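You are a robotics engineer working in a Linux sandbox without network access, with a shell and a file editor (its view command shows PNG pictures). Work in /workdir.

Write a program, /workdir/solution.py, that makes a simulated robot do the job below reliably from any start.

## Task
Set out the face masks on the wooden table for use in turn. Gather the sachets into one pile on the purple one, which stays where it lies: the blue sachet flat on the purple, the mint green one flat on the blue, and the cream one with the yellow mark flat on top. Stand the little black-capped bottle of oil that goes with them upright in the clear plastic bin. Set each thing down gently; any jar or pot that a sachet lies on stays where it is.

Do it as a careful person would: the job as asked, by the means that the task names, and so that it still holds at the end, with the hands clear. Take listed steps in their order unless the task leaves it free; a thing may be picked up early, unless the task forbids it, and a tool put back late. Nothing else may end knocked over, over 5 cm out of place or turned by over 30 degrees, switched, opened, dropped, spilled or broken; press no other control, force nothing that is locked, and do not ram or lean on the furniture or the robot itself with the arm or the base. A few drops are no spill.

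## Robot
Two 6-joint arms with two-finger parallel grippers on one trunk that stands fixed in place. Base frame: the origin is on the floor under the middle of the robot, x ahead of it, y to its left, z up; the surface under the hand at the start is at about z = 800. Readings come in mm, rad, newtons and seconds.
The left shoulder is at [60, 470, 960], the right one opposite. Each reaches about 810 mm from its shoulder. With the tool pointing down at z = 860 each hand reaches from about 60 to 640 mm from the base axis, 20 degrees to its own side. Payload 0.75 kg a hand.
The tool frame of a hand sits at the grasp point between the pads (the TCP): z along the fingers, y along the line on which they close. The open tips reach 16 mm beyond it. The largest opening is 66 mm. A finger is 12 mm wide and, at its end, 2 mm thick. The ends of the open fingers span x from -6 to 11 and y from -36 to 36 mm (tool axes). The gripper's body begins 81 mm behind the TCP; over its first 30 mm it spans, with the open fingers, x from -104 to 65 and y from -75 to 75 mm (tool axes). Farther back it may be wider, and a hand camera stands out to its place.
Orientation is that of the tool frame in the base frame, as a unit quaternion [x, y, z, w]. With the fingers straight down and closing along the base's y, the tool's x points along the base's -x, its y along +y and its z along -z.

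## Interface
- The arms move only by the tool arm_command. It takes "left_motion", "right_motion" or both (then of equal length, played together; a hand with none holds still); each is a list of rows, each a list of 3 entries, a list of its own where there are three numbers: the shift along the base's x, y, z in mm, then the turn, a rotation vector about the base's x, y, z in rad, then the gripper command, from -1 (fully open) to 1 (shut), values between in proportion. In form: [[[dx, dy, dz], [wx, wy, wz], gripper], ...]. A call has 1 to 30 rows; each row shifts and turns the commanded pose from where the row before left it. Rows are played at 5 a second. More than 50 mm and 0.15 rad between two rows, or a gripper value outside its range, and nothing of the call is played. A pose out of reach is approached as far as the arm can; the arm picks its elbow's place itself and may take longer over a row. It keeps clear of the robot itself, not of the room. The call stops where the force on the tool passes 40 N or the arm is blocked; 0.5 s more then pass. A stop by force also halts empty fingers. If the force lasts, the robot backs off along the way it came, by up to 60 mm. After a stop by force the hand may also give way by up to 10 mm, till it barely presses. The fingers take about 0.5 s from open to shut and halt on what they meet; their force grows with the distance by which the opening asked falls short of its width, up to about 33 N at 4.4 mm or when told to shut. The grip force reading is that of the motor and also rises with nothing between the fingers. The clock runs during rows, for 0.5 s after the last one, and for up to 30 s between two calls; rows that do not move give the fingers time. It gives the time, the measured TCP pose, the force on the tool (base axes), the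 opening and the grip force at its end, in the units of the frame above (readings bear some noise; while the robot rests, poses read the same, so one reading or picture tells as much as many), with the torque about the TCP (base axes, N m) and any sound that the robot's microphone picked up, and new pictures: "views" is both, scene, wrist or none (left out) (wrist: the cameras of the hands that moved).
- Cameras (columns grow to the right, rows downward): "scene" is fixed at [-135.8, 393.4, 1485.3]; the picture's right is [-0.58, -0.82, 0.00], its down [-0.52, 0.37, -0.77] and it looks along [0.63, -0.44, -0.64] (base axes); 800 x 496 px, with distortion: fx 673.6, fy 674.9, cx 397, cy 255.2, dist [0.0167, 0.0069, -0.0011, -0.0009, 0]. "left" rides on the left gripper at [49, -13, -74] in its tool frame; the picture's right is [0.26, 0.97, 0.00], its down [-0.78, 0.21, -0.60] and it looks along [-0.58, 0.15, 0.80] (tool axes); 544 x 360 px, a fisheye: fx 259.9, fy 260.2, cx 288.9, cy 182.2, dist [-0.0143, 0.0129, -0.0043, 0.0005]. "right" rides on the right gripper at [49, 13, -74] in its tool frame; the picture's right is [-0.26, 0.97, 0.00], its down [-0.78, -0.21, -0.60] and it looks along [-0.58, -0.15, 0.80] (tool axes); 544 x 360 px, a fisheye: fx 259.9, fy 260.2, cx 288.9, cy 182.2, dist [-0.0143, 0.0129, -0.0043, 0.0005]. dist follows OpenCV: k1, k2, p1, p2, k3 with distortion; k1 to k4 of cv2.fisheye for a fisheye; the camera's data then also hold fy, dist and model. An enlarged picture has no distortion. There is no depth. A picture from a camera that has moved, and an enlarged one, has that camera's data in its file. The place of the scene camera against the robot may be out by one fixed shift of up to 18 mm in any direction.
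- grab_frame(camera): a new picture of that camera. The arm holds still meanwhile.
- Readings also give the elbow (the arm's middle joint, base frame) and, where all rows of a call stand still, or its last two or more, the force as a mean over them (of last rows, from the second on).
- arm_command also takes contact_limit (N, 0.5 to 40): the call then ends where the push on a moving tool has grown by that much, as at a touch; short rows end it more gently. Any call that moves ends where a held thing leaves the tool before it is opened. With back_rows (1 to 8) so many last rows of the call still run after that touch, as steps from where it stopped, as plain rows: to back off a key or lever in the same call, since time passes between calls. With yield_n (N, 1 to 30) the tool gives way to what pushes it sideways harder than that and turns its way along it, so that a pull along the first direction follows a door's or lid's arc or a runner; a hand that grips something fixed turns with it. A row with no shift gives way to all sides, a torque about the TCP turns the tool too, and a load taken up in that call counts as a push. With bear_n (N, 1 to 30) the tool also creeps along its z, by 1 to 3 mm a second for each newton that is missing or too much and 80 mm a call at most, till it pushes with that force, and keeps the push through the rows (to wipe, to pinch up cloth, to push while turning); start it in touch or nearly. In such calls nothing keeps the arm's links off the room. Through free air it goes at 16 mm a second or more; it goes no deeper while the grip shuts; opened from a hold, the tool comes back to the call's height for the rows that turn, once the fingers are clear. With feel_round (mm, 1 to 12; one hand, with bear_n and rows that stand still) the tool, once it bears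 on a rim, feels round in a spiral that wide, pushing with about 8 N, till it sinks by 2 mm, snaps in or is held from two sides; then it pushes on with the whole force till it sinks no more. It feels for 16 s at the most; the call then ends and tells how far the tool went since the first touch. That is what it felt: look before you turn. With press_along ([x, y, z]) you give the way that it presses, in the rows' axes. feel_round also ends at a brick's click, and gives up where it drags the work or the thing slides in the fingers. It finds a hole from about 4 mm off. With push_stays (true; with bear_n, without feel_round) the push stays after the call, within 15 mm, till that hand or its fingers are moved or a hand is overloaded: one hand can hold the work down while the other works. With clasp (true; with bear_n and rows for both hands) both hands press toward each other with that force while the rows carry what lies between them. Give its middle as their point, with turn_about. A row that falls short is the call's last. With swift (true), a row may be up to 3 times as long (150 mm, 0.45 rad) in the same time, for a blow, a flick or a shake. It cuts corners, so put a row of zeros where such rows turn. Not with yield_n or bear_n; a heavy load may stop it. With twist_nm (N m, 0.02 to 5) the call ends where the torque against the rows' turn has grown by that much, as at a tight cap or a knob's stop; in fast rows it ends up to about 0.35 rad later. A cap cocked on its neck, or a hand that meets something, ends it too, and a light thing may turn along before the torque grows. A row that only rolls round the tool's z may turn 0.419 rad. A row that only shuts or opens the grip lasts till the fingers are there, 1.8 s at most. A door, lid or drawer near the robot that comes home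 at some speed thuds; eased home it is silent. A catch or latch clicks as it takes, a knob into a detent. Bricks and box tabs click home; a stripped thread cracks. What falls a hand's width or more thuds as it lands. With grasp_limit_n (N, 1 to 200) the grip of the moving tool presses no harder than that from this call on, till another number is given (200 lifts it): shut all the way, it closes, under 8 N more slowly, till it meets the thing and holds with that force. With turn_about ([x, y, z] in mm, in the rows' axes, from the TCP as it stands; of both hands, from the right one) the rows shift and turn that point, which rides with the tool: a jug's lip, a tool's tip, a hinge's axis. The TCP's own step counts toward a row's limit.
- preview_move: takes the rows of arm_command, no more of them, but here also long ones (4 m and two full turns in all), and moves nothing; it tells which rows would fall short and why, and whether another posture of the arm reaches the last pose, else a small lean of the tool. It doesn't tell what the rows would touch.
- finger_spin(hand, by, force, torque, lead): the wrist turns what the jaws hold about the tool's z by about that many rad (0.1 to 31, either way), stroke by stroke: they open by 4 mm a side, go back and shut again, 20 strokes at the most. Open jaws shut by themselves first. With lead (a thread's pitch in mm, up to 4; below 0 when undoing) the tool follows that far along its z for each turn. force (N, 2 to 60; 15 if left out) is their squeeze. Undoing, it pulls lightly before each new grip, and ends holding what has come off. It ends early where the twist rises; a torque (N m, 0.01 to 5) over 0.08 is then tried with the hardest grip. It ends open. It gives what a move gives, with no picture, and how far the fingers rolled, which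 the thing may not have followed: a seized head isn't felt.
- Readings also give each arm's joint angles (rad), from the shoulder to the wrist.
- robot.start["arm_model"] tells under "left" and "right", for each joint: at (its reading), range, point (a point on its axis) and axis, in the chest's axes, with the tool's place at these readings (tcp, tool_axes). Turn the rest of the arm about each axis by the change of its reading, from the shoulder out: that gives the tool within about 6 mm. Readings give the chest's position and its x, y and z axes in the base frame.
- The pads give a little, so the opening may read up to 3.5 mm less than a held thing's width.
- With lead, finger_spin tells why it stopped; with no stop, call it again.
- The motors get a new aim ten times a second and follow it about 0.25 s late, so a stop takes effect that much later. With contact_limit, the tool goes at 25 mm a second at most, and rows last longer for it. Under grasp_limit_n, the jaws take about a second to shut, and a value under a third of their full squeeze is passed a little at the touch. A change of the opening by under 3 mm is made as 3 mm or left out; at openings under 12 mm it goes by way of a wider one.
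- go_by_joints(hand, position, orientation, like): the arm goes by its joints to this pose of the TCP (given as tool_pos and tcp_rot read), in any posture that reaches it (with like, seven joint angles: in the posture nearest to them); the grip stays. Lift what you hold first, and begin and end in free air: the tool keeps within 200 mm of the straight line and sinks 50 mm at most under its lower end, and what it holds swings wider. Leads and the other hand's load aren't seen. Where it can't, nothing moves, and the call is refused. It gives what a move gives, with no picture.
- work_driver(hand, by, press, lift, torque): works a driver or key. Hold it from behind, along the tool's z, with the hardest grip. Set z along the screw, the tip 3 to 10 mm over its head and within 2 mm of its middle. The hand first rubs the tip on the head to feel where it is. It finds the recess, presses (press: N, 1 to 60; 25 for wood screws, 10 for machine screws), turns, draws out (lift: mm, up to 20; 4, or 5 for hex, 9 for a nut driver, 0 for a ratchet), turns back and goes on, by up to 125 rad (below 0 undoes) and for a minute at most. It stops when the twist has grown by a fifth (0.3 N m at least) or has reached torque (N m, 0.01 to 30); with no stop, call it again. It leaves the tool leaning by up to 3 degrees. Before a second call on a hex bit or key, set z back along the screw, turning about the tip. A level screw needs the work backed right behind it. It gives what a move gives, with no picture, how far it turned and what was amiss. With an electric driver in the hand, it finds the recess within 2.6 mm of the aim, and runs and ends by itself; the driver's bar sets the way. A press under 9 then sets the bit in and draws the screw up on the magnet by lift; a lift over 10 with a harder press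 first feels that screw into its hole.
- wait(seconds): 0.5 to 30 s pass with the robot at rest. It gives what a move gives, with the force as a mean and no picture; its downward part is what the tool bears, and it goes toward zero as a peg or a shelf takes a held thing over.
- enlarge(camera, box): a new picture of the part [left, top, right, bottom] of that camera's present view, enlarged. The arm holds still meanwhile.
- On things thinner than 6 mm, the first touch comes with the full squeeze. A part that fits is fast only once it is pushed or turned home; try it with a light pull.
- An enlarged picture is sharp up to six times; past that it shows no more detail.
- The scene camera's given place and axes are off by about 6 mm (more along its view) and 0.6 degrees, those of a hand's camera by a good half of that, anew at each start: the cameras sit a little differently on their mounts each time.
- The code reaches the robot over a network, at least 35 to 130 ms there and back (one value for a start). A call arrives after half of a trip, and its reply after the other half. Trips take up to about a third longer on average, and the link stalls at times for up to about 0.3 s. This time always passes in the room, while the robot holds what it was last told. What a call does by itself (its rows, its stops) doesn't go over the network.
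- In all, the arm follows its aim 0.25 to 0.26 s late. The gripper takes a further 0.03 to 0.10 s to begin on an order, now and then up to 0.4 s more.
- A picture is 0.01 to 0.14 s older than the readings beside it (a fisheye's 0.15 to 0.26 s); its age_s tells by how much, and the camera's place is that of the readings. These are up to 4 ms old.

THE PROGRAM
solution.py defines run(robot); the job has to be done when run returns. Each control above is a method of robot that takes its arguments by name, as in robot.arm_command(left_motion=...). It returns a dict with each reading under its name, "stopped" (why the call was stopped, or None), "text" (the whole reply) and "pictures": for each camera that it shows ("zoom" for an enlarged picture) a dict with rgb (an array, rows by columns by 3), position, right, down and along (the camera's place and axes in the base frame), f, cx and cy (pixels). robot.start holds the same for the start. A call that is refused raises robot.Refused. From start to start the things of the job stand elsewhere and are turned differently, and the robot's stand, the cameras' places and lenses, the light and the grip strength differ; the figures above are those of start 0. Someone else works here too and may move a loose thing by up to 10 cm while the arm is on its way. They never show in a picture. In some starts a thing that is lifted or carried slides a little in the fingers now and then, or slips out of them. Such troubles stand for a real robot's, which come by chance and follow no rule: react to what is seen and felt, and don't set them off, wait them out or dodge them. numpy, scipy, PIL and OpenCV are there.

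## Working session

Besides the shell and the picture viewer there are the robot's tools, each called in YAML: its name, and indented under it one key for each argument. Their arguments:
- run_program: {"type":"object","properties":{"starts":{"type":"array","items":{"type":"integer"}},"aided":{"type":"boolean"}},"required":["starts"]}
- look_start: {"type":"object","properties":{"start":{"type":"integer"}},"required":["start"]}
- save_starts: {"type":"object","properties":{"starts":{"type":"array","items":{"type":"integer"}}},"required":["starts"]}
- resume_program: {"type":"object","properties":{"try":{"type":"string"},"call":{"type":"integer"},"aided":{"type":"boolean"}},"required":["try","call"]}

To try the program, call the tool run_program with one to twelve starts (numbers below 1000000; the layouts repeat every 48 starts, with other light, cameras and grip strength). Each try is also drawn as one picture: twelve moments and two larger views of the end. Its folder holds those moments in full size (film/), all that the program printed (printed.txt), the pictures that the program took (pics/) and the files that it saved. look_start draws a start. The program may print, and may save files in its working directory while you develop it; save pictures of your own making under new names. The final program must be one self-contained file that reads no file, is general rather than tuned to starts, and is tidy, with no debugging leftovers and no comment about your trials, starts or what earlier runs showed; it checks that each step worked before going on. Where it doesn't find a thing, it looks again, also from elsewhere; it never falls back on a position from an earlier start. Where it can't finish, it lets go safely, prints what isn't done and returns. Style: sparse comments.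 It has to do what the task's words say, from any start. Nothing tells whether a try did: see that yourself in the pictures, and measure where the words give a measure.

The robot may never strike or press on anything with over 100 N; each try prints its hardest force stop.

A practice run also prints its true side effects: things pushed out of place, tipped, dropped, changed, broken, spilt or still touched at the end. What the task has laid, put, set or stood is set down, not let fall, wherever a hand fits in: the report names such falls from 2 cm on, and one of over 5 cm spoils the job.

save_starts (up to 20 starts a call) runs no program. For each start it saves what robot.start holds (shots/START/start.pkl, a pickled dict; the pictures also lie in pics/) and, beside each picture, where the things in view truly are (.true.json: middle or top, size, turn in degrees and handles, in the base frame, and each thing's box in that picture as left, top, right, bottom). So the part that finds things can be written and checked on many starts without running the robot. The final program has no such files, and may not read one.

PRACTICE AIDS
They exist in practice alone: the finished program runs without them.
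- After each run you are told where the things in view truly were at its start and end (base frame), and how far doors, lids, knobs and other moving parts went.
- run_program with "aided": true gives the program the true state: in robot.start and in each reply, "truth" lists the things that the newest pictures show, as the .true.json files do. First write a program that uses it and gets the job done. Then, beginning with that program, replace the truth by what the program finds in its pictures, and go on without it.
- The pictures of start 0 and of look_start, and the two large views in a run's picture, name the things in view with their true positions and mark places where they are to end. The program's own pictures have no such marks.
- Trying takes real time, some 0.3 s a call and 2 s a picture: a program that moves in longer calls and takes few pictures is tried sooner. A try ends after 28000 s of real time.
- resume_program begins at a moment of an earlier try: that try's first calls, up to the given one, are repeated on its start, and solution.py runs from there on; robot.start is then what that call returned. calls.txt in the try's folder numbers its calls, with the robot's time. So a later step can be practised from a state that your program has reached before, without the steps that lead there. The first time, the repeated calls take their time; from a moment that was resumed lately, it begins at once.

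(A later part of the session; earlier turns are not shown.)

```bash
cd /workdir; cat src/c_vision.py src/c_world.py
```

```text
# ---------------------------------------------------------------- seeing

# Colours as log(R/G), log(B/G), counted from the table's wood.
HUES = {'purple': (.04, .50), 'blue': (-.222, .52), 'mint': (-.255, .32), 'cream': (-.12, .20)}
GREY = np.array([-.10, .32])


def project(camera, points):
    x, y, z = np.moveaxis((points - camera['position']) @ np.c_[camera['right'], camera['down'], camera['along']], -1, 0)
    radius = np.hypot(x, y) + 1e-9
    angle = np.arctan2(radius, z)
    scale = angle * np.polyval([*camera['dist'][3::-1], 1], angle ** 2) / radius
    return np.stack([camera['f'] * x * scale + camera['cx'], camera['fy'] * y * scale + camera['cy']], -1)


def sample(image, pixels):
    count = pixels.size // 2
    rows = np.zeros((count // 1000 + 1, 1000, 2), np.float32)
    rows.reshape(-1, 2)[:count] = np.clip(pixels.reshape(-1, 2), -9, 9999)
    values = cv2.remap(image, rows, None, cv2.INTER_LINEAR).reshape(-1, *image.shape[2:])
    return values[:count].reshape(pixels.shape[:-1] + image.shape[2:])


def blank(image, pixels, margin):
    hull = cv2.convexHull(np.clip(pixels, -3000, 3000).reshape(-1, 2).astype(np.int32))
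    cv2.fillConvexPoly(image, hull, 0)
    cv2.polylines(image, [hull], True, 0, 2 * margin)


def outline(half, corner, spacing):
    """Points on the straight sides of a rounded rectangle, and their outward normals."""
    points, normals = [], []
    for axis, sign in product((0, 1), (1, -1)):
        normal, along = sign * np.eye(3)[1 - axis], np.eye(3)[axis]
        for t in np.linspace(-1, 1, int(2 * (half[axis] - corner) / spacing) + 1):
            points.append(normal * half + along * t * (half[axis] - corner))
            normals.append(normal)
    return np.array(points), np.array(normals)


EDGE, EDGE_NORMAL = outline(SACHET, 11, 5.7)
SIDE = np.unique(EDGE_NORMAL, axis=0, return_inverse=True)[1].ravel()
FACE = np.stack(np.meshgrid(np.linspace(-72, 72, 13), np.linspace(-50, 50, 9), 0.), -1).reshape(-1, 3)


def by_side(values):
    return np.bincount(SIDE, values) / np.bincount(SIDE)


class Shot:
    """A picture from a hand, and where its camera truly was."""

    def __init__(self, camera, arm):
        self.camera, self.side, self.joints, self.members = camera, arm.side, arm.joints, {}
        self.read_tcp, self.read_axes = arm.read_pose()
        self.model_tcp, self.model_axes = forward(self.side, self.joints)
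        self.tcp, self.tilt, self.slack = self.read_tcp, np.eye(3), np.zeros(6)
        self.rgb = cv2.GaussianBlur(camera['rgb'].astype(np.float32), (0, 0), .7) + 1
        hue = np.log(self.rgb[..., ::2] / self.rgb[..., 1:2])
        smooth = cv2.blur(hue, (5, 5))
        wood = (smooth[..., 0] - smooth[..., 1] > .25) & (smooth[..., 0] < .22) & (self.rgb[..., 1] > 25)
        if wood.mean() < .005:
            raise Trouble('a picture shows no table')
        self.hue = hue - np.median(smooth[wood], 0)
        self.light = self.rgb[..., 1] / np.median(self.rgb[..., 1][wood])
        row, column = np.indices(wood.shape)
        self.clear = (np.hypot(column - camera['cx'], row - camera['cy']) < 1.05 * camera['f']).astype(np.float32)
        finger = FINGER * [1.1, 1, 1] + [0, arm.read('width') / 2, 0]
        for sign in (1, -1):
            blank(self.clear, project(camera, finger * [1, sign, 1] @ self.read_axes.T + self.read_tcp), 5)

    def calibrate(self, calibration):
        """Takes joint offsets, and the shift and turn of the camera on its mount."""
        tcp, axes = forward(self.side, self.joints + calibration[:6])
        self.tcp = self.read_tcp + tcp - self.model_tcp + axes @ calibration[6:9] + self.slack[:3]
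        self.tilt = turn(self.slack[3:]) @ axes @ turn(calibration[9:]) @ self.model_axes.T

    def member(self, name):
        """How well each pixel has that sachet's colour, which its print draws towards grey."""
        if name not in self.members:
            offset, fade = self.hue - HUES[name], GREY - HUES[name]
            share = np.clip(offset @ fade / (fade @ fade), -.5, .35)
            match = np.clip((.11 - norm(offset - share[..., None] * fade)) / .06, 0, 1)
            self.members[name] = (match * np.clip((self.light - .25) / .15, 0, 1)).astype(np.float32)
        return self.members[name]

    def printed(self, name):
        """Where the colour is that sachet's and bears print, as the floor doesn't."""
        member, light = self.member(name), np.log(self.light)
        inner = cv2.erode(cv2.blur(member, (5, 5)) * self.clear, np.ones((7, 7)))
        detail = np.abs(cv2.GaussianBlur(light, (0, 0), 1) - cv2.GaussianBlur(light, (0, 0), 3))
        density = cv2.GaussianBlur(detail * inner, (0, 0), 8) / (cv2.GaussianBlur(inner, (0, 0), 8) + .02)
        return member * np.clip(density / .006 - 1, 0, 1)

    def wood(self):
        return (norm(cv2.blur(self.hue, (3, 3))) < .12).astype(np.float32)

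    def black(self):
        """Dark grey, or so dark that the hue is only that of the light."""
        grey = np.clip((.7 - self.light) / .2, 0, 1) * np.clip((self.hue[..., 1] - .08) / .14, 0, 1)
        return np.maximum(grey, np.clip((.42 - self.light) / .1, 0, 1))

    def lines(self, sachets):
        """Thin dark or grey lines, which is all that shows of clear plastic."""
        kernel = cv2.getStructuringElement(cv2.MORPH_ELLIPSE, (7, 7))
        depth = sum(weight * np.minimum(cv2.morphologyEx(image, cv2.MORPH_BLACKHAT, kernel) / .08, 1)
                    for image, weight in ((np.log(self.light), 1), (-self.hue[..., 1], .7))) * (self.light > .25)
        depth -= cv2.GaussianBlur(depth, (0, 0), 5)
        for place in sachets.values():
            blank(depth, self.pixels(placed(place, EDGE + 4 * EDGE_NORMAL)), 4)
        return depth

    def pixels(self, points):
        return project(self.camera, (points - self.tcp) @ self.tilt + self.read_tcp)

    @property
    def eye(self):
        return self.tilt @ (self.camera['position'] - self.read_tcp) + self.tcp

    def covered(self, points, sachets, name=None):
        """Which points lie behind one of the other sachets."""
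        eye, hidden = self.eye, np.zeros(points.shape[:-1], bool)
        for other, place in sachets.items():
            if other != name:
                share = (place[2] - eye[2]) / (points[..., 2] - eye[2])
                local = (eye + share[..., None] * (points - eye) - place[:3]) @ about(2, place[3])
                hidden |= (share > 0) & (share < 1) & (np.abs(local[..., :2]) < SACHET[:2] + 3).all(-1)
        return hidden

    def shows(self, points, sachets, name=None):
        return (sample(self.clear, self.pixels(points)) > .99) & ~self.covered(points, sachets, name)

    def profiles(self, points, normals, offsets):
        """Pixels on short lines across an outline, with the outline's own pixels and normals in the picture."""
        at = self.pixels(points)
        along = self.pixels(points + np.cross(normals, UP)) - at
        along /= norm(along)[:, None] + 1e-9
        across = along[:, ::-1] * [1, -1]
        across *= np.sign(((self.pixels(points + normals) - at) * across).sum(1))[:, None]
        lines = at[:, None] + offsets[:, None] * across[:, None]
        return lines[:, :, None] + np.array([[-1], [0], [1]]) * along[:, None, None], at, across

    def sachet_edges(self, name, sachets, reach):
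        """Which points of the sachet's outline show within `reach` pixels of their place, their pixels and normals."""
        points, half = placed(sachets[name], EDGE), 6
        offsets = np.arange(-reach - half / 2, reach + half / 2 + .1, .5)
        lines, at, across = self.profiles(points, EDGE_NORMAL @ about(2, sachets[name][3]).T, offsets)
        total = np.pad(sample(self.member(name), lines).mean(2).cumsum(1), ((0, 0), (1, 0)))
        step = (2 * total[:, half:-half] - total[:, :-2 * half] - total[:, 2 * half:]) / half
        start = np.argmax(step - .15 * np.abs(offsets[half:1 - half]) / reach, 1)
        each = np.arange(len(points))
        window = lines[each[:, None], start[:, None] + np.arange(2 * half)]
        colour = sample(self.rgb, window).mean(2)
        inside, outside = colour[:, :2].mean(1), colour[:, -2:].mean(1)
        change = inside - outside
        share = ((colour - outside[:, None]) * change[:, None]).sum(-1) / (norm(change)[:, None] ** 2 + 1e-6)
        found = offsets[start] - .25 + np.clip(share, 0, 1).sum(1) / 2
        behind_robot = (outside[:, 1] < .45 * inside[:, 1]) & (outside[:, 2] > .85 * outside[:, 1])
        good = ((step[each, start] > .45) & (sample(self.clear, window).min((1, 2)) > .99)
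                & ~behind_robot & ~self.covered(points, sachets, name))
        return np.flatnonzero(good), (at + found[:, None] * across)[good], across[good]

    def beyond(self, name, sachets):
        """For each side of a sachet, how much of what lies just outside it shows, and how much has its colour."""
        points = placed(sachets[name], EDGE + 12 * EDGE_NORMAL)
        shown = self.shows(points, sachets, name)
        return by_side(shown), by_side(shown * sample(self.printed(name), self.pixels(points)))

    def bounds(self, name, sachets, fitting, whole):
        """Whether a sachet ends where it is thought to; from a part of it, its height can't be told from its turn."""
        fits, (shown, spill) = by_side(np.isin(np.arange(len(EDGE)), fitting)) > .25, self.beyond(name, sachets)
        return len(fitting) >= 45 and fits.sum() >= 3 and spill.max() < .52 and (not whole or (fits | (shown > .6)).all())

    def denies(self, name, sachets):
        """Whether the picture plainly has the sachet elsewhere."""
        points = placed(sachets[name], FACE)
        colour = sample(self.member(name), self.pixels(points))[self.shows(points, sachets, name)]
        return (len(colour) > len(FACE) / 4 and colour.mean() < .35) or self.beyond(name, sachets)[1].max() > .7

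    def align(self, sachets, span):
        """The slack that turns the camera, by up to `span`, to where the sachets' colours match best."""
        eye, angles = self.eye, np.linspace(-span, span, 2 * int(span / .012) + 1)
        swings = np.array([a * self.camera['right'] + b * self.camera['down'] for a, b in product(angles, angles)])
        turns, scores = turn(swings), -.03 * norm(swings) / span
        for name, place in sachets.items():
            for pattern, weight in ((FACE, 1), ((EDGE + 8 * EDGE_NORMAL)[::2], -.7)):
                points = placed(place, pattern)
                pixels = self.pixels((points[~self.covered(points, sachets, name)] - eye) @ turns + eye)
                votes = (sample(self.member(name), pixels) - .3) * sample(self.clear, pixels)
                scores += weight * votes.sum(1) / len(pattern)
        best = np.argmax(scores)
        return np.r_[turns[best] @ (self.tcp - eye) + eye - self.tcp, swings[best]]


# ---------------------------------------------------------------- the estimate of the scene

SLOTS = {'left': slice(0, 12), 'right': slice(12, 24),
         **{name: slice(24 + 4 * i, 28 + 4 * i) for i, name in enumerate(ORDER + ('bottle', 'bin'))}}
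ARM_DOUBT = [.02, .008, .01, .04, .03, .025] + [2.5] * 3 + [.005] * 3
SLACK_DOUBT = np.array([1.3] * 3 + [.004] * 3)


class World:
    """One Gaussian estimate of the arms' calibration and the things' places, bettered by each picture."""

    def __init__(self):
        self.mean, self.known = np.zeros(48), set()
        self.spread = np.diag(np.r_[ARM_DOUBT, ARM_DOUBT, np.ones(24)] ** 2)

    def __getitem__(self, name):
        return self.mean[SLOTS[name]].copy()

    def put(self, name, place, doubt):
        slot = SLOTS[name]
        self.spread[slot], self.spread[:, slot] = 0, 0
        self.mean[slot], self.spread[slot, slot] = place, np.diag(np.square(doubt))
        self.known.add(name)

    def put_beside(self, name, place):
        """Notes a thing so that it shares in later corrections to the purple sachet's place."""
        self.put(name, place, [1, 1, 1, .01])
        own, other = np.r_[SLOTS[name]][:2], np.r_[SLOTS['purple']][:2]
        self.spread[own] += self.spread[other]
        self.spread[:, own] += self.spread[:, other]

    def copy(self):
        twin = World()
        twin.mean, twin.spread, twin.known = self.mean.copy(), self.spread.copy(), set(self.known)
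        return twin

    def doubt(self, name):
        return np.sqrt(self.spread.diagonal()[SLOTS[name]])

    @property
    def sachets(self):
        return {name: self[name] for name in ORDER if name in self.known}

    def aim(self, shot):
        shot.slack = np.zeros(6)
        shot.calibrate(self[shot.side])
        span = np.clip(3 * self.doubt(shot.side)[3:6].max(), .025, .14)
        shot.slack = shot.align(self.sachets, span)
        shot.calibrate(self[shot.side])

    def update(self, shot, names, reaches=(16, 10, 5, 3)):
        """Fits the estimate to the outlines of the named things; tells for each which outline points fit."""
        if not names:
            return {}
        expected = np.r_[self.mean, np.zeros(6)]
        used = np.concatenate([np.r_[SLOTS[name]] for name in (shot.side, *names)] + [np.arange(48, 54)])
        firmness = np.diag(np.r_[np.zeros(48), SLACK_DOUBT ** -2])
        firmness[:48, :48] = np.linalg.inv(self.spread)

        def misses(trial):
            self.mean, shot.slack = trial[:48], trial[48:]
            shot.calibrate(self[shot.side])
            return [((shot.pixels(placed(self[name], EDGE[found])) - pixels) * normals).sum(1)
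                    for name, (found, pixels, normals) in edges.items()]

        values = np.r_[self.mean, shot.slack]
        for reach in reaches:
            edges = {name: shot.sachet_edges(name, self.sachets, reach) for name in names}
            for _ in range(3):
                miss = np.concatenate(misses(values))
                slope = np.zeros((54, len(miss)))
                slope[used] = [(np.concatenate(misses(values + step)) - miss) / 1e-5 for step in np.eye(54)[used] * 1e-5]
                weighted = slope / (1 + (5 * miss / reach) ** 2)
                curvature = firmness + weighted @ slope.T
                values = values - np.linalg.solve(curvature, weighted @ miss + firmness @ (values - expected))
            left_over = misses(values)
        self.spread = np.linalg.inv(curvature)[:48, :48]
        return {name: edges[name][0][np.abs(miss) < 1.2] for name, miss in zip(names, left_over)}
```

```bash
cd /workdir; cat src/c_x_search.py src/d_plan.py
```

```text
# ---------------------------------------------------------------- searching the table

CELL = 2.5
PLAN = np.stack(np.meshgrid(np.arange(120, 900, CELL), np.arange(-560, 680, CELL), 0., indexing='ij'), -1)[:, :, 0]


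def rim_distance(points, half, radius):
    """How far points lie outside a rounded rectangle."""
    corner = np.abs(points[..., :2]) - half[:2] + radius
    return norm(np.maximum(corner, 0)) + np.minimum(corner.max(-1), 0) - radius


def from_above(shot, evidence, height, sachets):
    """What a picture holds for each cell of a level plane; nothing where that is hidden."""
    points = PLAN + height * UP
    return sample(evidence * shot.clear, shot.pixels(points)) * ~shot.covered(points, sachets)


def around(place, reach):
    return norm(PLAN[..., :2] - place[:2]) < reach


def best_match(layers, yaws, allowed=True):
    """The score, x, y and yaw at which (map, template as a function of local points) pairs match best."""
    best, reach = (-np.inf,), np.arange(-52, 53) * CELL
    window = np.stack(np.meshgrid(reach, reach, 0., indexing='ij'), -1)[:, :, 0]
    for yaw in yaws:
        scores = sum(cv2.filter2D(values, -1, template(window @ about(2, yaw)).astype(np.float32),
                                  borderType=cv2.BORDER_CONSTANT) for values, template in layers)
        cell = np.unravel_index(np.argmax(np.where(allowed, scores, -np.inf)), scores.shape)
        best = max(best, (scores[cell], *PLAN[cell][:2], yaw))
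    return best


def band(half, radius, inner, outer):
    """A template for the mean between two distances from a shape's rim."""
    def template(points):
        distance = rim_distance(points, half, radius)
        within = (distance > inner) & (distance < outer)
        return within / within.sum()
    return template


def drawn(half, radius):
    def template(points):
        line = np.maximum(1 - np.abs(rim_distance(points, half, radius)) / 3, 0)
        return line / line.sum()
    return template


def search_sachet(shot, name, heights, others):
    """The best score and place for each height, best first."""
    found, inside, outside = [], shot.printed(name) - .3, .3 - shot.member(name)
    for height in heights:
        layers = [(from_above(shot, inside, height, others), band(SACHET, 8, -99, -1)),
                  (from_above(shot, outside, height, others), band(SACHET, 8, 3, 17))]
        score, x, y, yaw = best_match(layers, np.arange(0, 180, 12) * DEG)
        found.append((score, np.array([x, y, height, yaw])))
    return sorted(found, key=lambda item: -item[0])


def search_bottle(shots, sachets, allowed=True, foot=TABLE):
    """Both ends of the black cap are matched, so that a slanted view doesn't shift it."""
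    values = np.mean([from_above(shot, shot.black() - .3, foot + BOTTLE_HEIGHT - depth, sachets)
                      for shot in shots for depth in (1, CAP_HEIGHT - 2)], 0)
    cap = np.full(2, CAP_RADIUS), CAP_RADIUS
    score, x, y, _ = best_match([(values, band(*cap, -99, -1)), (-values, band(*cap, 3, 14))], [0], allowed)
    return score, np.array([x, y, foot, 0])


def search_bin(shots, sachets, allowed=True):
    lines = [(shot, shot.lines(sachets)) for shot in shots]
    layers = [(np.mean([from_above(*pair, TABLE + height, sachets) for pair in lines], 0), drawn(half, 16))
              for height, half in ((2 * BIN[2] - 3, BIN - 1), (BIN_FLOOR, BIN - 10))]
    rough = best_match(layers, np.arange(0, 180, 3) * DEG, allowed)[3]
    score, x, y, yaw = best_match(layers, rough + np.arange(-2, 3) * DEG, allowed)
    return score, np.array([x, y, TABLE + BIN[2], yaw])


def bare_table(shots, sachets):
    """Spots round which the pictures show the table's wood."""
    wood = np.max([from_above(shot, shot.wood(), TABLE, sachets) for shot in shots], 0)
    return PLAN[::6, ::6][cv2.blur(wood, (31, 31))[::6, ::6] > .97] + TABLE * UP


# ---------------------------------------------------------------- planning

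Solid = namedtuple('Solid', 'place half radius hollow', defaults=(False,))
PLATFORM = Solid(np.array([-120., 0., 783., 0.]), np.array([300., 620., 50.]), 0.)
BITE, SLIP = 22., 3.


def box_skin(*spans, pitch=13.):
    axes = [np.linspace(a, b, int(abs(b - a) / pitch) + 2) for a, b in spans]
    grid = np.stack(np.meshgrid(*axes, indexing='ij'), -1)
    inner = np.zeros(grid.shape[:3], bool)
    inner[1:-1, 1:-1, 1:-1] = True
    return grid[~inner]


def body_skin(side):
    wrist = [[42 * np.cos(a), 42 * np.sin(a), z] for a in np.arange(16) * np.pi / 8 for z in range(-240, -140, 16)]
    return np.concatenate([box_skin((-23, 19), (-75, 75), (-99, -74)),
                           box_skin((-113, -42), (-22, 22), (-137, -90)),
                           box_skin((-42, 10), (-26, 26), (-137, -99)),
                           box_skin((19, 63), -OUTWARD[side] * np.array([4, 29]), (-98, -74)), wrist])


def finger_skin():
    tip = np.array([[x, y, TIP] for x in (-6, 0, 6) for y in (0, 2)])
    root = np.array([[x, y, -48] for x in (-28, 0, 26) for y in (6, 26)])
    return np.concatenate([*np.linspace(tip, root, 7), root - 13 * UP, root - 26 * UP])


BODY = {side: body_skin(side) for side in SHOULDER}
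FINGER = finger_skin()


def cylinder(centre, radius, height):
    return Solid(np.array([centre[0], centre[1], TABLE + height / 2, 0.]), np.array([radius, radius, height / 2]), radius)


def stand_under(place):
    return cylinder(place, STAND_RADIUS, place[2] - SACHET[2] - TABLE)


def clearance(points, solids):
    points = points.reshape(-1, 3)
    points = points[points[:, 2] < TABLE + 150]
    least = 50.
    for solid in solids:
        local = np.abs((points - solid.place[:3]) @ about(2, solid.place[3]))
        local = local[(local < solid.half + least).all(1)]
        if len(local):
            sideways = rim_distance(local, solid.half, solid.radius)
            if solid.hollow:
                sideways = np.abs(sideways + 3) - 3
            gaps = np.stack([sideways, local[:, 2] - solid.half[2]], 1)
            least = min(least, (norm(np.maximum(gaps, 0)) + np.minimum(gaps.max(1), 0)).min())
    return least


def squeeze(margin, least, ample):
    """The cost of a margin: nothing when ample, 10 at the least, endless below that."""
    return np.inf if margin < least else 10 * (max(ample - margin, 0) / (ample - least)) ** 2


def room_cost(side, joints, openings, solids, ample=22):
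    elbow, wrist, axes = links(side, joints)
    tcp = wrist + HAND * axes[..., 2]
    finger = FINGER + np.multiply.outer(openings / 2, [0, 1, 0])[:, None]
    fingers = np.concatenate([finger, finger * [1, -1, 1]], 1) @ np.swapaxes(axes, 1, 2) + tcp[:, None]
    body = BODY[side] @ np.swapaxes(axes, 1, 2) + tcp[:, None]
    forearm = np.linspace(wrist, elbow, 8) - 40 * UP
    cost = squeeze(body[..., 2].min() - TABLE, 6, 16)
    if np.isfinite(cost):
        cost += squeeze(min(clearance(part, solids) for part in (body, fingers, forearm)), 4, ample)
    return cost


def way_cost(hold, way, solids):
    way = refine(way, 20, .15)
    joints, span = inverse(hold.side, *poses(hold, way))
    if len(way) > 1 and np.abs(np.diff(joints, axis=0)).max() > 1.1:
        return np.inf
    cost = (squeeze(600 - span.max(), 0, 25) + squeeze(joints[:, 4].min(), .2, .45)
            + squeeze(min((joints - LOW).min(), (HIGH - joints).min()), .08, .25))
    return cost + room_cost(hold.side, joints, way[:, 5], solids) if np.isfinite(cost) else cost


def cheapest(options, count=1):
    """The best of (prior cost, function giving further cost and result), working out as few as possible."""
    found = []
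    for prior, work_out in sorted(options, key=lambda option: option[0]):
        if len(found) >= count and prior >= found[count - 1][0]:
            break
        cost, result = work_out()
        if np.isfinite(cost):
            found = sorted(found + [(prior + cost, result)], key=lambda item: item[0])
    return found[:count]


def bearing(side, point):
    return np.arctan2(point[1] - SHOULDER[side][1], point[0] - SHOULDER[side][0])


def within_reach(hold, point, span=575.):
    """The waypoint, drawn level towards the shoulder if the arm would be stretched there."""
    tcp, axes = poses(hold, point)
    wrist = tcp - HAND * axes[:, 2] - SHOULDER[hold.side]
    excess = norm(wrist[:2]) - np.sqrt(max(span ** 2 - wrist[2] ** 2, 0))
    return shifted(point, -max(excess, 0) * level(np.arctan2(wrist[1], wrist[0])))


def carry(hold, start, end, solids):
    """The cheaper way round from one raised waypoint to another: its cost and the whole turns added to the heading."""
    near = start[3] + wrap(end[3] - start[3])
    ways = []
    for heading in (near, near - 2 * np.pi * np.sign(near - start[3])):
        way = refine([start, np.r_[end[:3], heading, end[4:]]], 60, .4)
        way = np.array([start] + [within_reach(hold, point) for point in way[1:]])
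        ways.append((way_cost(hold, way, solids) + .5 * abs(heading - start[3]), way))
    return min(ways, key=lambda item: item[0])


Grasp = namedtuple('Grasp', 'hold angle pitch hang')
Lay = namedtuple('Lay', 'turn pitch hang slide')
SHEET = np.stack(np.meshgrid(np.linspace(-79, 79, 14), np.linspace(-57.5, 57.5, 11), 0.), -1).reshape(-1, 3)


def spans(angle):
    """On a line through a sachet's middle, how far the rim and the pinch lie behind, and the foremost point ahead."""
    shares = np.abs(level(angle)[:2]) + 1e-9
    rim = min(*SACHET[:2] / shares, 95)
    return rim, max(rim - BITE, STAND_RADIUS + 2.5), (SACHET[:2] - 4) @ shares + 4


def carry_height(grasp):
    return TABLE + 125 + sum(spans(grasp.angle)[1:])


def grasp_way(grasp, place):
    """Waypoints that put one finger under a sachet's rim, raise the rim, close on it and lift till the sachet hangs."""
    heading, (rim, back, front) = place[3] + grasp.angle, spans(grasp.angle)
    ahead = level(heading)
    across = ahead * np.sin(grasp.pitch) + UP * np.cos(grasp.pitch)
    pinch = place[:3] - ahead * back

    def lower_tip(forward, rise, opening):
        return waypoint(pinch + ahead * forward + UP * rise + across * opening / 2, heading, grasp.pitch, opening)

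    inside = lower_tip(0, -8 - (rim - back) * np.tan(grasp.pitch - 5 * DEG) - .15 * (rim - SACHET[1]), 46)
    hanging = waypoint(pinch + UP * (back + front + 36) + ahead * 20, heading, grasp.hang, 0)
    return np.array([within_reach(grasp.hold, shifted(inside, UP * 130 - ahead * 55)),
                     shifted(inside, UP * 60 - ahead * 38), shifted(inside, -ahead * (rim - back + 12)), inside,
                     lower_tip(-1.5, 2, 26), lower_tip(1, .22 * (back + STAND_RADIUS), 14),
                     waypoint(pinch + UP * .7 * (back + STAND_RADIUS) + ahead * 14, heading, grasp.pitch + 16 * DEG, 0),
                     within_reach(grasp.hold, hanging), within_reach(grasp.hold, shifted(hanging, UP * max(carry_height(grasp) - hanging[2], 0)))])


def droop(pitch):
    return np.interp(pitch / DEG, (30, 40, 70, 85), (56, 63, 86, 90)) * DEG


def lay_way(grasp, lay, pile):
    """Waypoints that land the hanging sachet's far edge on the pile and swing it down flat, and its slope at each."""
    heading, (_, back, front) = pile[3] + lay.turn, spans(grasp.angle)
    ahead, steepest = level(heading), droop(lay.hang)
    far, free = pile[:3] + ahead * front + UP * 7, back + front + SLIP

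    def at(slope, short, length=free):
        pitch = np.interp(slope, (30 * DEG, steepest), (lay.pitch, lay.hang))
        return waypoint(far - ahead * (short + length * np.cos(slope)) + UP * length * np.sin(slope), heading, pitch, 0)

    slopes = np.r_[np.linspace(steepest, 30 * DEG, 4), np.linspace(30 * DEG, np.arcsin(25 / free), 4)[1:]]
    shorts = lay.slide * np.array([1, 1, 1, 1, .3, 0, 0]) + np.array([1, 1, 1, 1, 2, 3, 4]) * lay.pitch * 1.5
    near = within_reach(grasp.hold, at(steepest, shorts[0], free + 55), 590)
    high = within_reach(grasp.hold, shifted(near, UP * (carry_height(grasp) - near[2])))
    return np.array([high, near, *map(at, slopes, shorts)]), np.r_[steepest, steepest, slopes]


def release_way(hold, last):
    ahead, pitch = level(last[3]), last[4]
    opened = np.r_[last[:3] + 7 * (ahead * np.sin(pitch) + UP * np.cos(pitch)), last[3:5], 14]
    drawn = shifted(opened, -ahead * (5 + 20 * np.cos(pitch)))
    return np.array([last, opened, drawn, shifted(drawn, UP * 70 - ahead * 15), within_reach(hold, shifted(drawn, UP * 150 - ahead * 20))])


def sheet_points(grasp, way, slopes):
    grid = SHEET @ about(2, grasp.angle) + [spans(grasp.angle)[1], 0, 0]
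    rows = refine(np.c_[way[:, :4], slopes], 15, .15)
    return grid @ np.swapaxes(about(2, rows[:, 3]) @ about(1, rows[:, 4]), 1, 2) + rows[:, None, :3]


def lay_options(grasp, pile, solids):
    def work_out(lay):
        way, slopes = lay_way(grasp, lay, pile)
        cost = way_cost(grasp.hold, way[2:3], solids)
        if np.isfinite(cost):
            cost = way_cost(grasp.hold, way[-1:], solids)
        if np.isfinite(cost):
            cost = way_cost(grasp.hold, np.r_[way, release_way(grasp.hold, way[-1])[1:]], solids)
        if np.isfinite(cost):
            cost += squeeze(clearance(sheet_points(grasp, way, slopes), solids), -6, 16)
        return cost, lay

    options = []
    pitches = (38, 70, 0), (38, 40, 2), (47, 70, .5), (47, 48, 2), (57, 75, 2), (57, 57, 3), (67, 80, 5), (78, 85, 10)
    for step, (pitch, hang, strain), slide in product(range(36), pitches, (0, 20, 45)):
        lay = Lay(step * 10 * DEG, pitch * DEG, hang * DEG, slide)
        askew = abs(wrap(lay.turn - grasp.angle, np.pi)) / DEG
        options.append((.2 * min(askew, 50) + strain + slide / 3, lambda lay=lay: work_out(lay)))
    return options


def plan_lay(grasp, pile, solids):
    found = cheapest(lay_options(grasp, pile, solids))
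    if not found:
        raise Trouble('there is no way to lay the sachet on the pile')
    return found[0][1]


def plan_sachet(place, pile, around_place, around_pile):
    def grasps(hold, angle):
        def work_out(grasp):
            return way_cost(hold, grasp_way(grasp, place), around_place), grasp

        return [(abs(pitch - 20) / 4 + (70 - hang) / 12,
                 lambda grasp=Grasp(hold, angle + half * np.pi, pitch * DEG, hang * DEG): work_out(grasp))
                for half, pitch, hang in product((0, 1), (16, 20, 24, 29), (70, 55, 42))]

    def work_out(hold, angle):
        best = np.inf, None
        takes = cheapest(grasps(hold, angle), 4)
        lays = cheapest(lay_options(takes[0][1], pile, around_pile), 3) if takes else []
        for (take_cost, grasp), (lay_cost, lay) in product(takes, lays):
            if take_cost + lay_cost < best[0]:
                cost = carry(hold, grasp_way(grasp, place)[-1], lay_way(grasp, lay, pile)[0][0], around_pile)[0]
                best = min(best, (take_cost + lay_cost + cost, (grasp, lay)), key=lambda item: item[0])
        return best

    angles = {90: 0, 78: 2, 102: 2, 66: 4, 114: 4, 0: 4, 14: 6, 166: 6, 36: 7, 144: 7}
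    options = [(prior + (camera < 0), lambda hold=Hold(side, -camera * OUTWARD[side] * np.pi / 2), angle=angle * DEG:
                work_out(hold, angle)) for side, camera, (angle, prior) in product(SHOULDER, (1, -1), angles.items())]
    found = cheapest(options)
    if not found:
        raise Trouble('there is no way to take the sachet to the pile')
    return found[0][1]


Push = namedtuple('Push', 'hold heading pitch index')
TIP_SKIN = np.array([[x * (6 + .34 * back), y * (2 + .38 * back), -back] for back in range(30) for x in (1, -1) for y in (1, -1)])


def stroke(index, place, goal, beneath):
    """A point of the top sachet's edge, its normal, the way to push it short of the sachets beneath, and the outcome."""
    point, normal = placed(place, EDGE[index]), about(2, place[3]) @ EDGE_NORMAL[index]
    wanted, along, lever = np.r_[(goal - place)[:2], 0], np.cross(UP, normal), point - place[:3]
    depth = np.clip(-wanted @ normal, 0, 45)
    shift = np.clip(wanted @ along, -.6 * depth, .6 * depth) * along - depth * normal
    spin = np.cross(lever, shift) / 52 ** 2
    motion, shares = shift + np.cross(spin, lever), np.linspace(0, 1, 21)
    track = np.r_[point + np.outer((30, 15), normal), point + np.outer(shares, motion)][:, None] + np.outer((-6, 6), along)
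    free = np.min([rim_distance((track - other[:3]) @ about(2, other[3]), SACHET, 8) for other in beneath], (0, 2)) > 1.5
    share = shares[max(np.cumprod(free).sum() - 3, 0)]
    return point, normal, share * motion, place + share * np.r_[shift, spin[2]]


def push_way(push, place, goal, beneath):
    """Waypoints that nudge the top sachet with the shut fingertips, and where that leaves it."""
    point, normal, motion, outcome = stroke(push.index, place, goal, beneath)
    tip = waypoint([*point[:2], TABLE + 3.5 + 6 * np.cos(push.pitch)], push.heading, push.pitch, 0)
    skin = TIP_SKIN @ poses(push.hold, tip)[1].T
    lead = (-skin @ normal)[skin[:, 2] + tip[2] < place[2] + 1.5].max(initial=6)
    start, end = shifted(tip, (lead + 8) * normal), shifted(tip, lead * normal + motion)
    return np.array([within_reach(push.hold, shifted(start, 160 * UP)), shifted(start, 45 * UP), start, end, shifted(end, 8 * normal),
                     shifted(end, 10 * normal + 40 * UP), within_reach(push.hold, shifted(start, 160 * UP))]), outcome


def plan_push(place, goal, beneath, solids):
    def work_out(push):
        return way_cost(push.hold, push_way(push, place, goal, beneath)[0], solids) / 2, push

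    options = []
    for index in range(0, len(EDGE), 2):
        point, _, _, outcome = stroke(index, place, goal, beneath)
        miss = norm((outcome - goal)[:2])
        if miss < norm((place - goal)[:2]) - 5:
            for side, pitch, aside in product(SHOULDER, (85, 72, 60, 50), (0, 35, -35, 70, -70)):
                push = Push(Hold(side, 0), bearing(side, point) + aside * DEG, pitch * DEG, index)
                prior = miss + 25 * abs(outcome[3] - place[3]) + (85 - pitch) / 12 + abs(aside) / 40
                options.append((prior, lambda push=push: work_out(push)))
    found = cheapest(options)
    return found[0][1] if found else None


Reach = namedtuple('Reach', 'hold heading pitch offset')
ON_THE_SPOT = np.zeros((1, 3))
IN_THE_BIN = np.array([[x, y, 0.] for x in (0, -25, 25, -50, 50) for y in (0, -25, 25)])


def bottle_way(reach, place, slanted=False):
    """Waypoints down, or along the fingers, to where they are round a bottle standing at an offset from a place."""
    along = level(reach.heading) * np.cos(reach.pitch) - UP * np.sin(reach.pitch)
    height = 28 + 12 * np.cos(reach.pitch)
    grip = waypoint(placed(place, reach.offset) + height * UP + TIP * along, reach.heading, reach.pitch, 58)
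    near, far = (-85 * along, 30 * UP - 140 * along) if slanted else (90 * UP, 160 * UP)
    return np.array([within_reach(reach.hold, shifted(grip, far)), shifted(grip, near), grip])


def reach_options(hold, pitch, place, offsets, solids, slanted):
    def work_out(reach):
        return way_cost(hold, np.r_[bottle_way(reach, place, slanted), bottle_way(reach, place)[1::-1]], solids), reach

    ahead = bearing(hold.side, place)
    return [(abs(aside) / 25 + norm(offset) / 8, lambda reach=Reach(hold, ahead + aside * DEG, pitch, offset): work_out(reach))
            for aside, offset in product(range(-90, 91, 15), offsets)]


def plan_put(take, goal, offsets, solids):
    found = cheapest(reach_options(take.hold, take.pitch, goal, offsets, solids, False))
    if not found:
        raise Trouble('there is no way to set the bottle down')
    return found[0][1]


def plan_bottle(foot, goal, offsets, solids):
    """The cost of taking the bottle to a goal, and how to reach for it."""
    def work_out(hold, pitch):
        takes = cheapest(reach_options(hold, pitch, foot, ON_THE_SPOT, solids, True))
        puts = cheapest(reach_options(hold, pitch, goal, offsets, solids, False)) if takes else []
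        if not puts:
            return np.inf, None
        (take_cost, take), (put_cost, put) = takes[0], puts[0]
        cost = carry(hold, bottle_way(take, foot)[0], bottle_way(put, goal)[0], solids)[0]
        return take_cost + put_cost + cost, take

    found = cheapest([((85 - pitch) / 8 + roll, lambda hold=Hold(side, roll), pitch=pitch * DEG: work_out(hold, pitch))
                      for side, roll, pitch in product(SHOULDER, (0, np.pi), (85, 72, 60, 50, 40))])
    return found[0] if found else (np.inf, None)


def plan_relay(foot, goal, spots, solids):
    """The cost, the first hand's reach and a free spot at which it can leave the bottle for the other hand."""
    def work_out(spot):
        cost, reach = plan_bottle(foot, spot, ON_THE_SPOT, solids)
        if np.isfinite(cost):
            cost += plan_bottle(spot, goal, IN_THE_BIN, solids)[0]
        return cost, (reach, spot)

    room = np.array([clearance(spot + [[0, 0, 5], [0, 0, 45]], solids) for spot in spots])
    spots, room = spots[room > 38], room[room > 38]
    stretch = np.maximum(*(norm(spots - shoulder) for shoulder in SHOULDER.values()))
    ranked = spots[np.argsort(stretch - 4 * room)[:40:4]]
    found = cheapest([(5 * rank, lambda spot=np.r_[spot, 0]: work_out(spot)) for rank, spot in enumerate(ranked)])
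    return (found[0][0], *found[0][1]) if found else (np.inf, None, None)


def viewpoints(side, target, distance):
    """The cost, side and joint angles of postures in which a hand's camera has the target in clear view."""
    hold, found = Hold(side, 0), []
    for pitch, aside, farther in product((88, 76, 64, 52), (0, 35, -35), (0, 50, 100)):
        point = waypoint(np.zeros(3), bearing(side, target) + aside * DEG, pitch * DEG, 66)
        axes = poses(hold, point)[1]
        sight = axes @ [-.22, 0, .975]
        point[:3] = target - sight * (distance + farther) - axes @ [49, -13 * OUTWARD[side], -74 - TIP]
        if point[2] > TABLE + 150:
            cost = way_cost(hold, point[None], ()) + (88 - pitch) / 6 + abs(aside) / 12 + farther / 20
            found.append((cost, side, inverse(side, *poses(hold, point))[0]))
    return [view for view in found if np.isfinite(view[0])]
```

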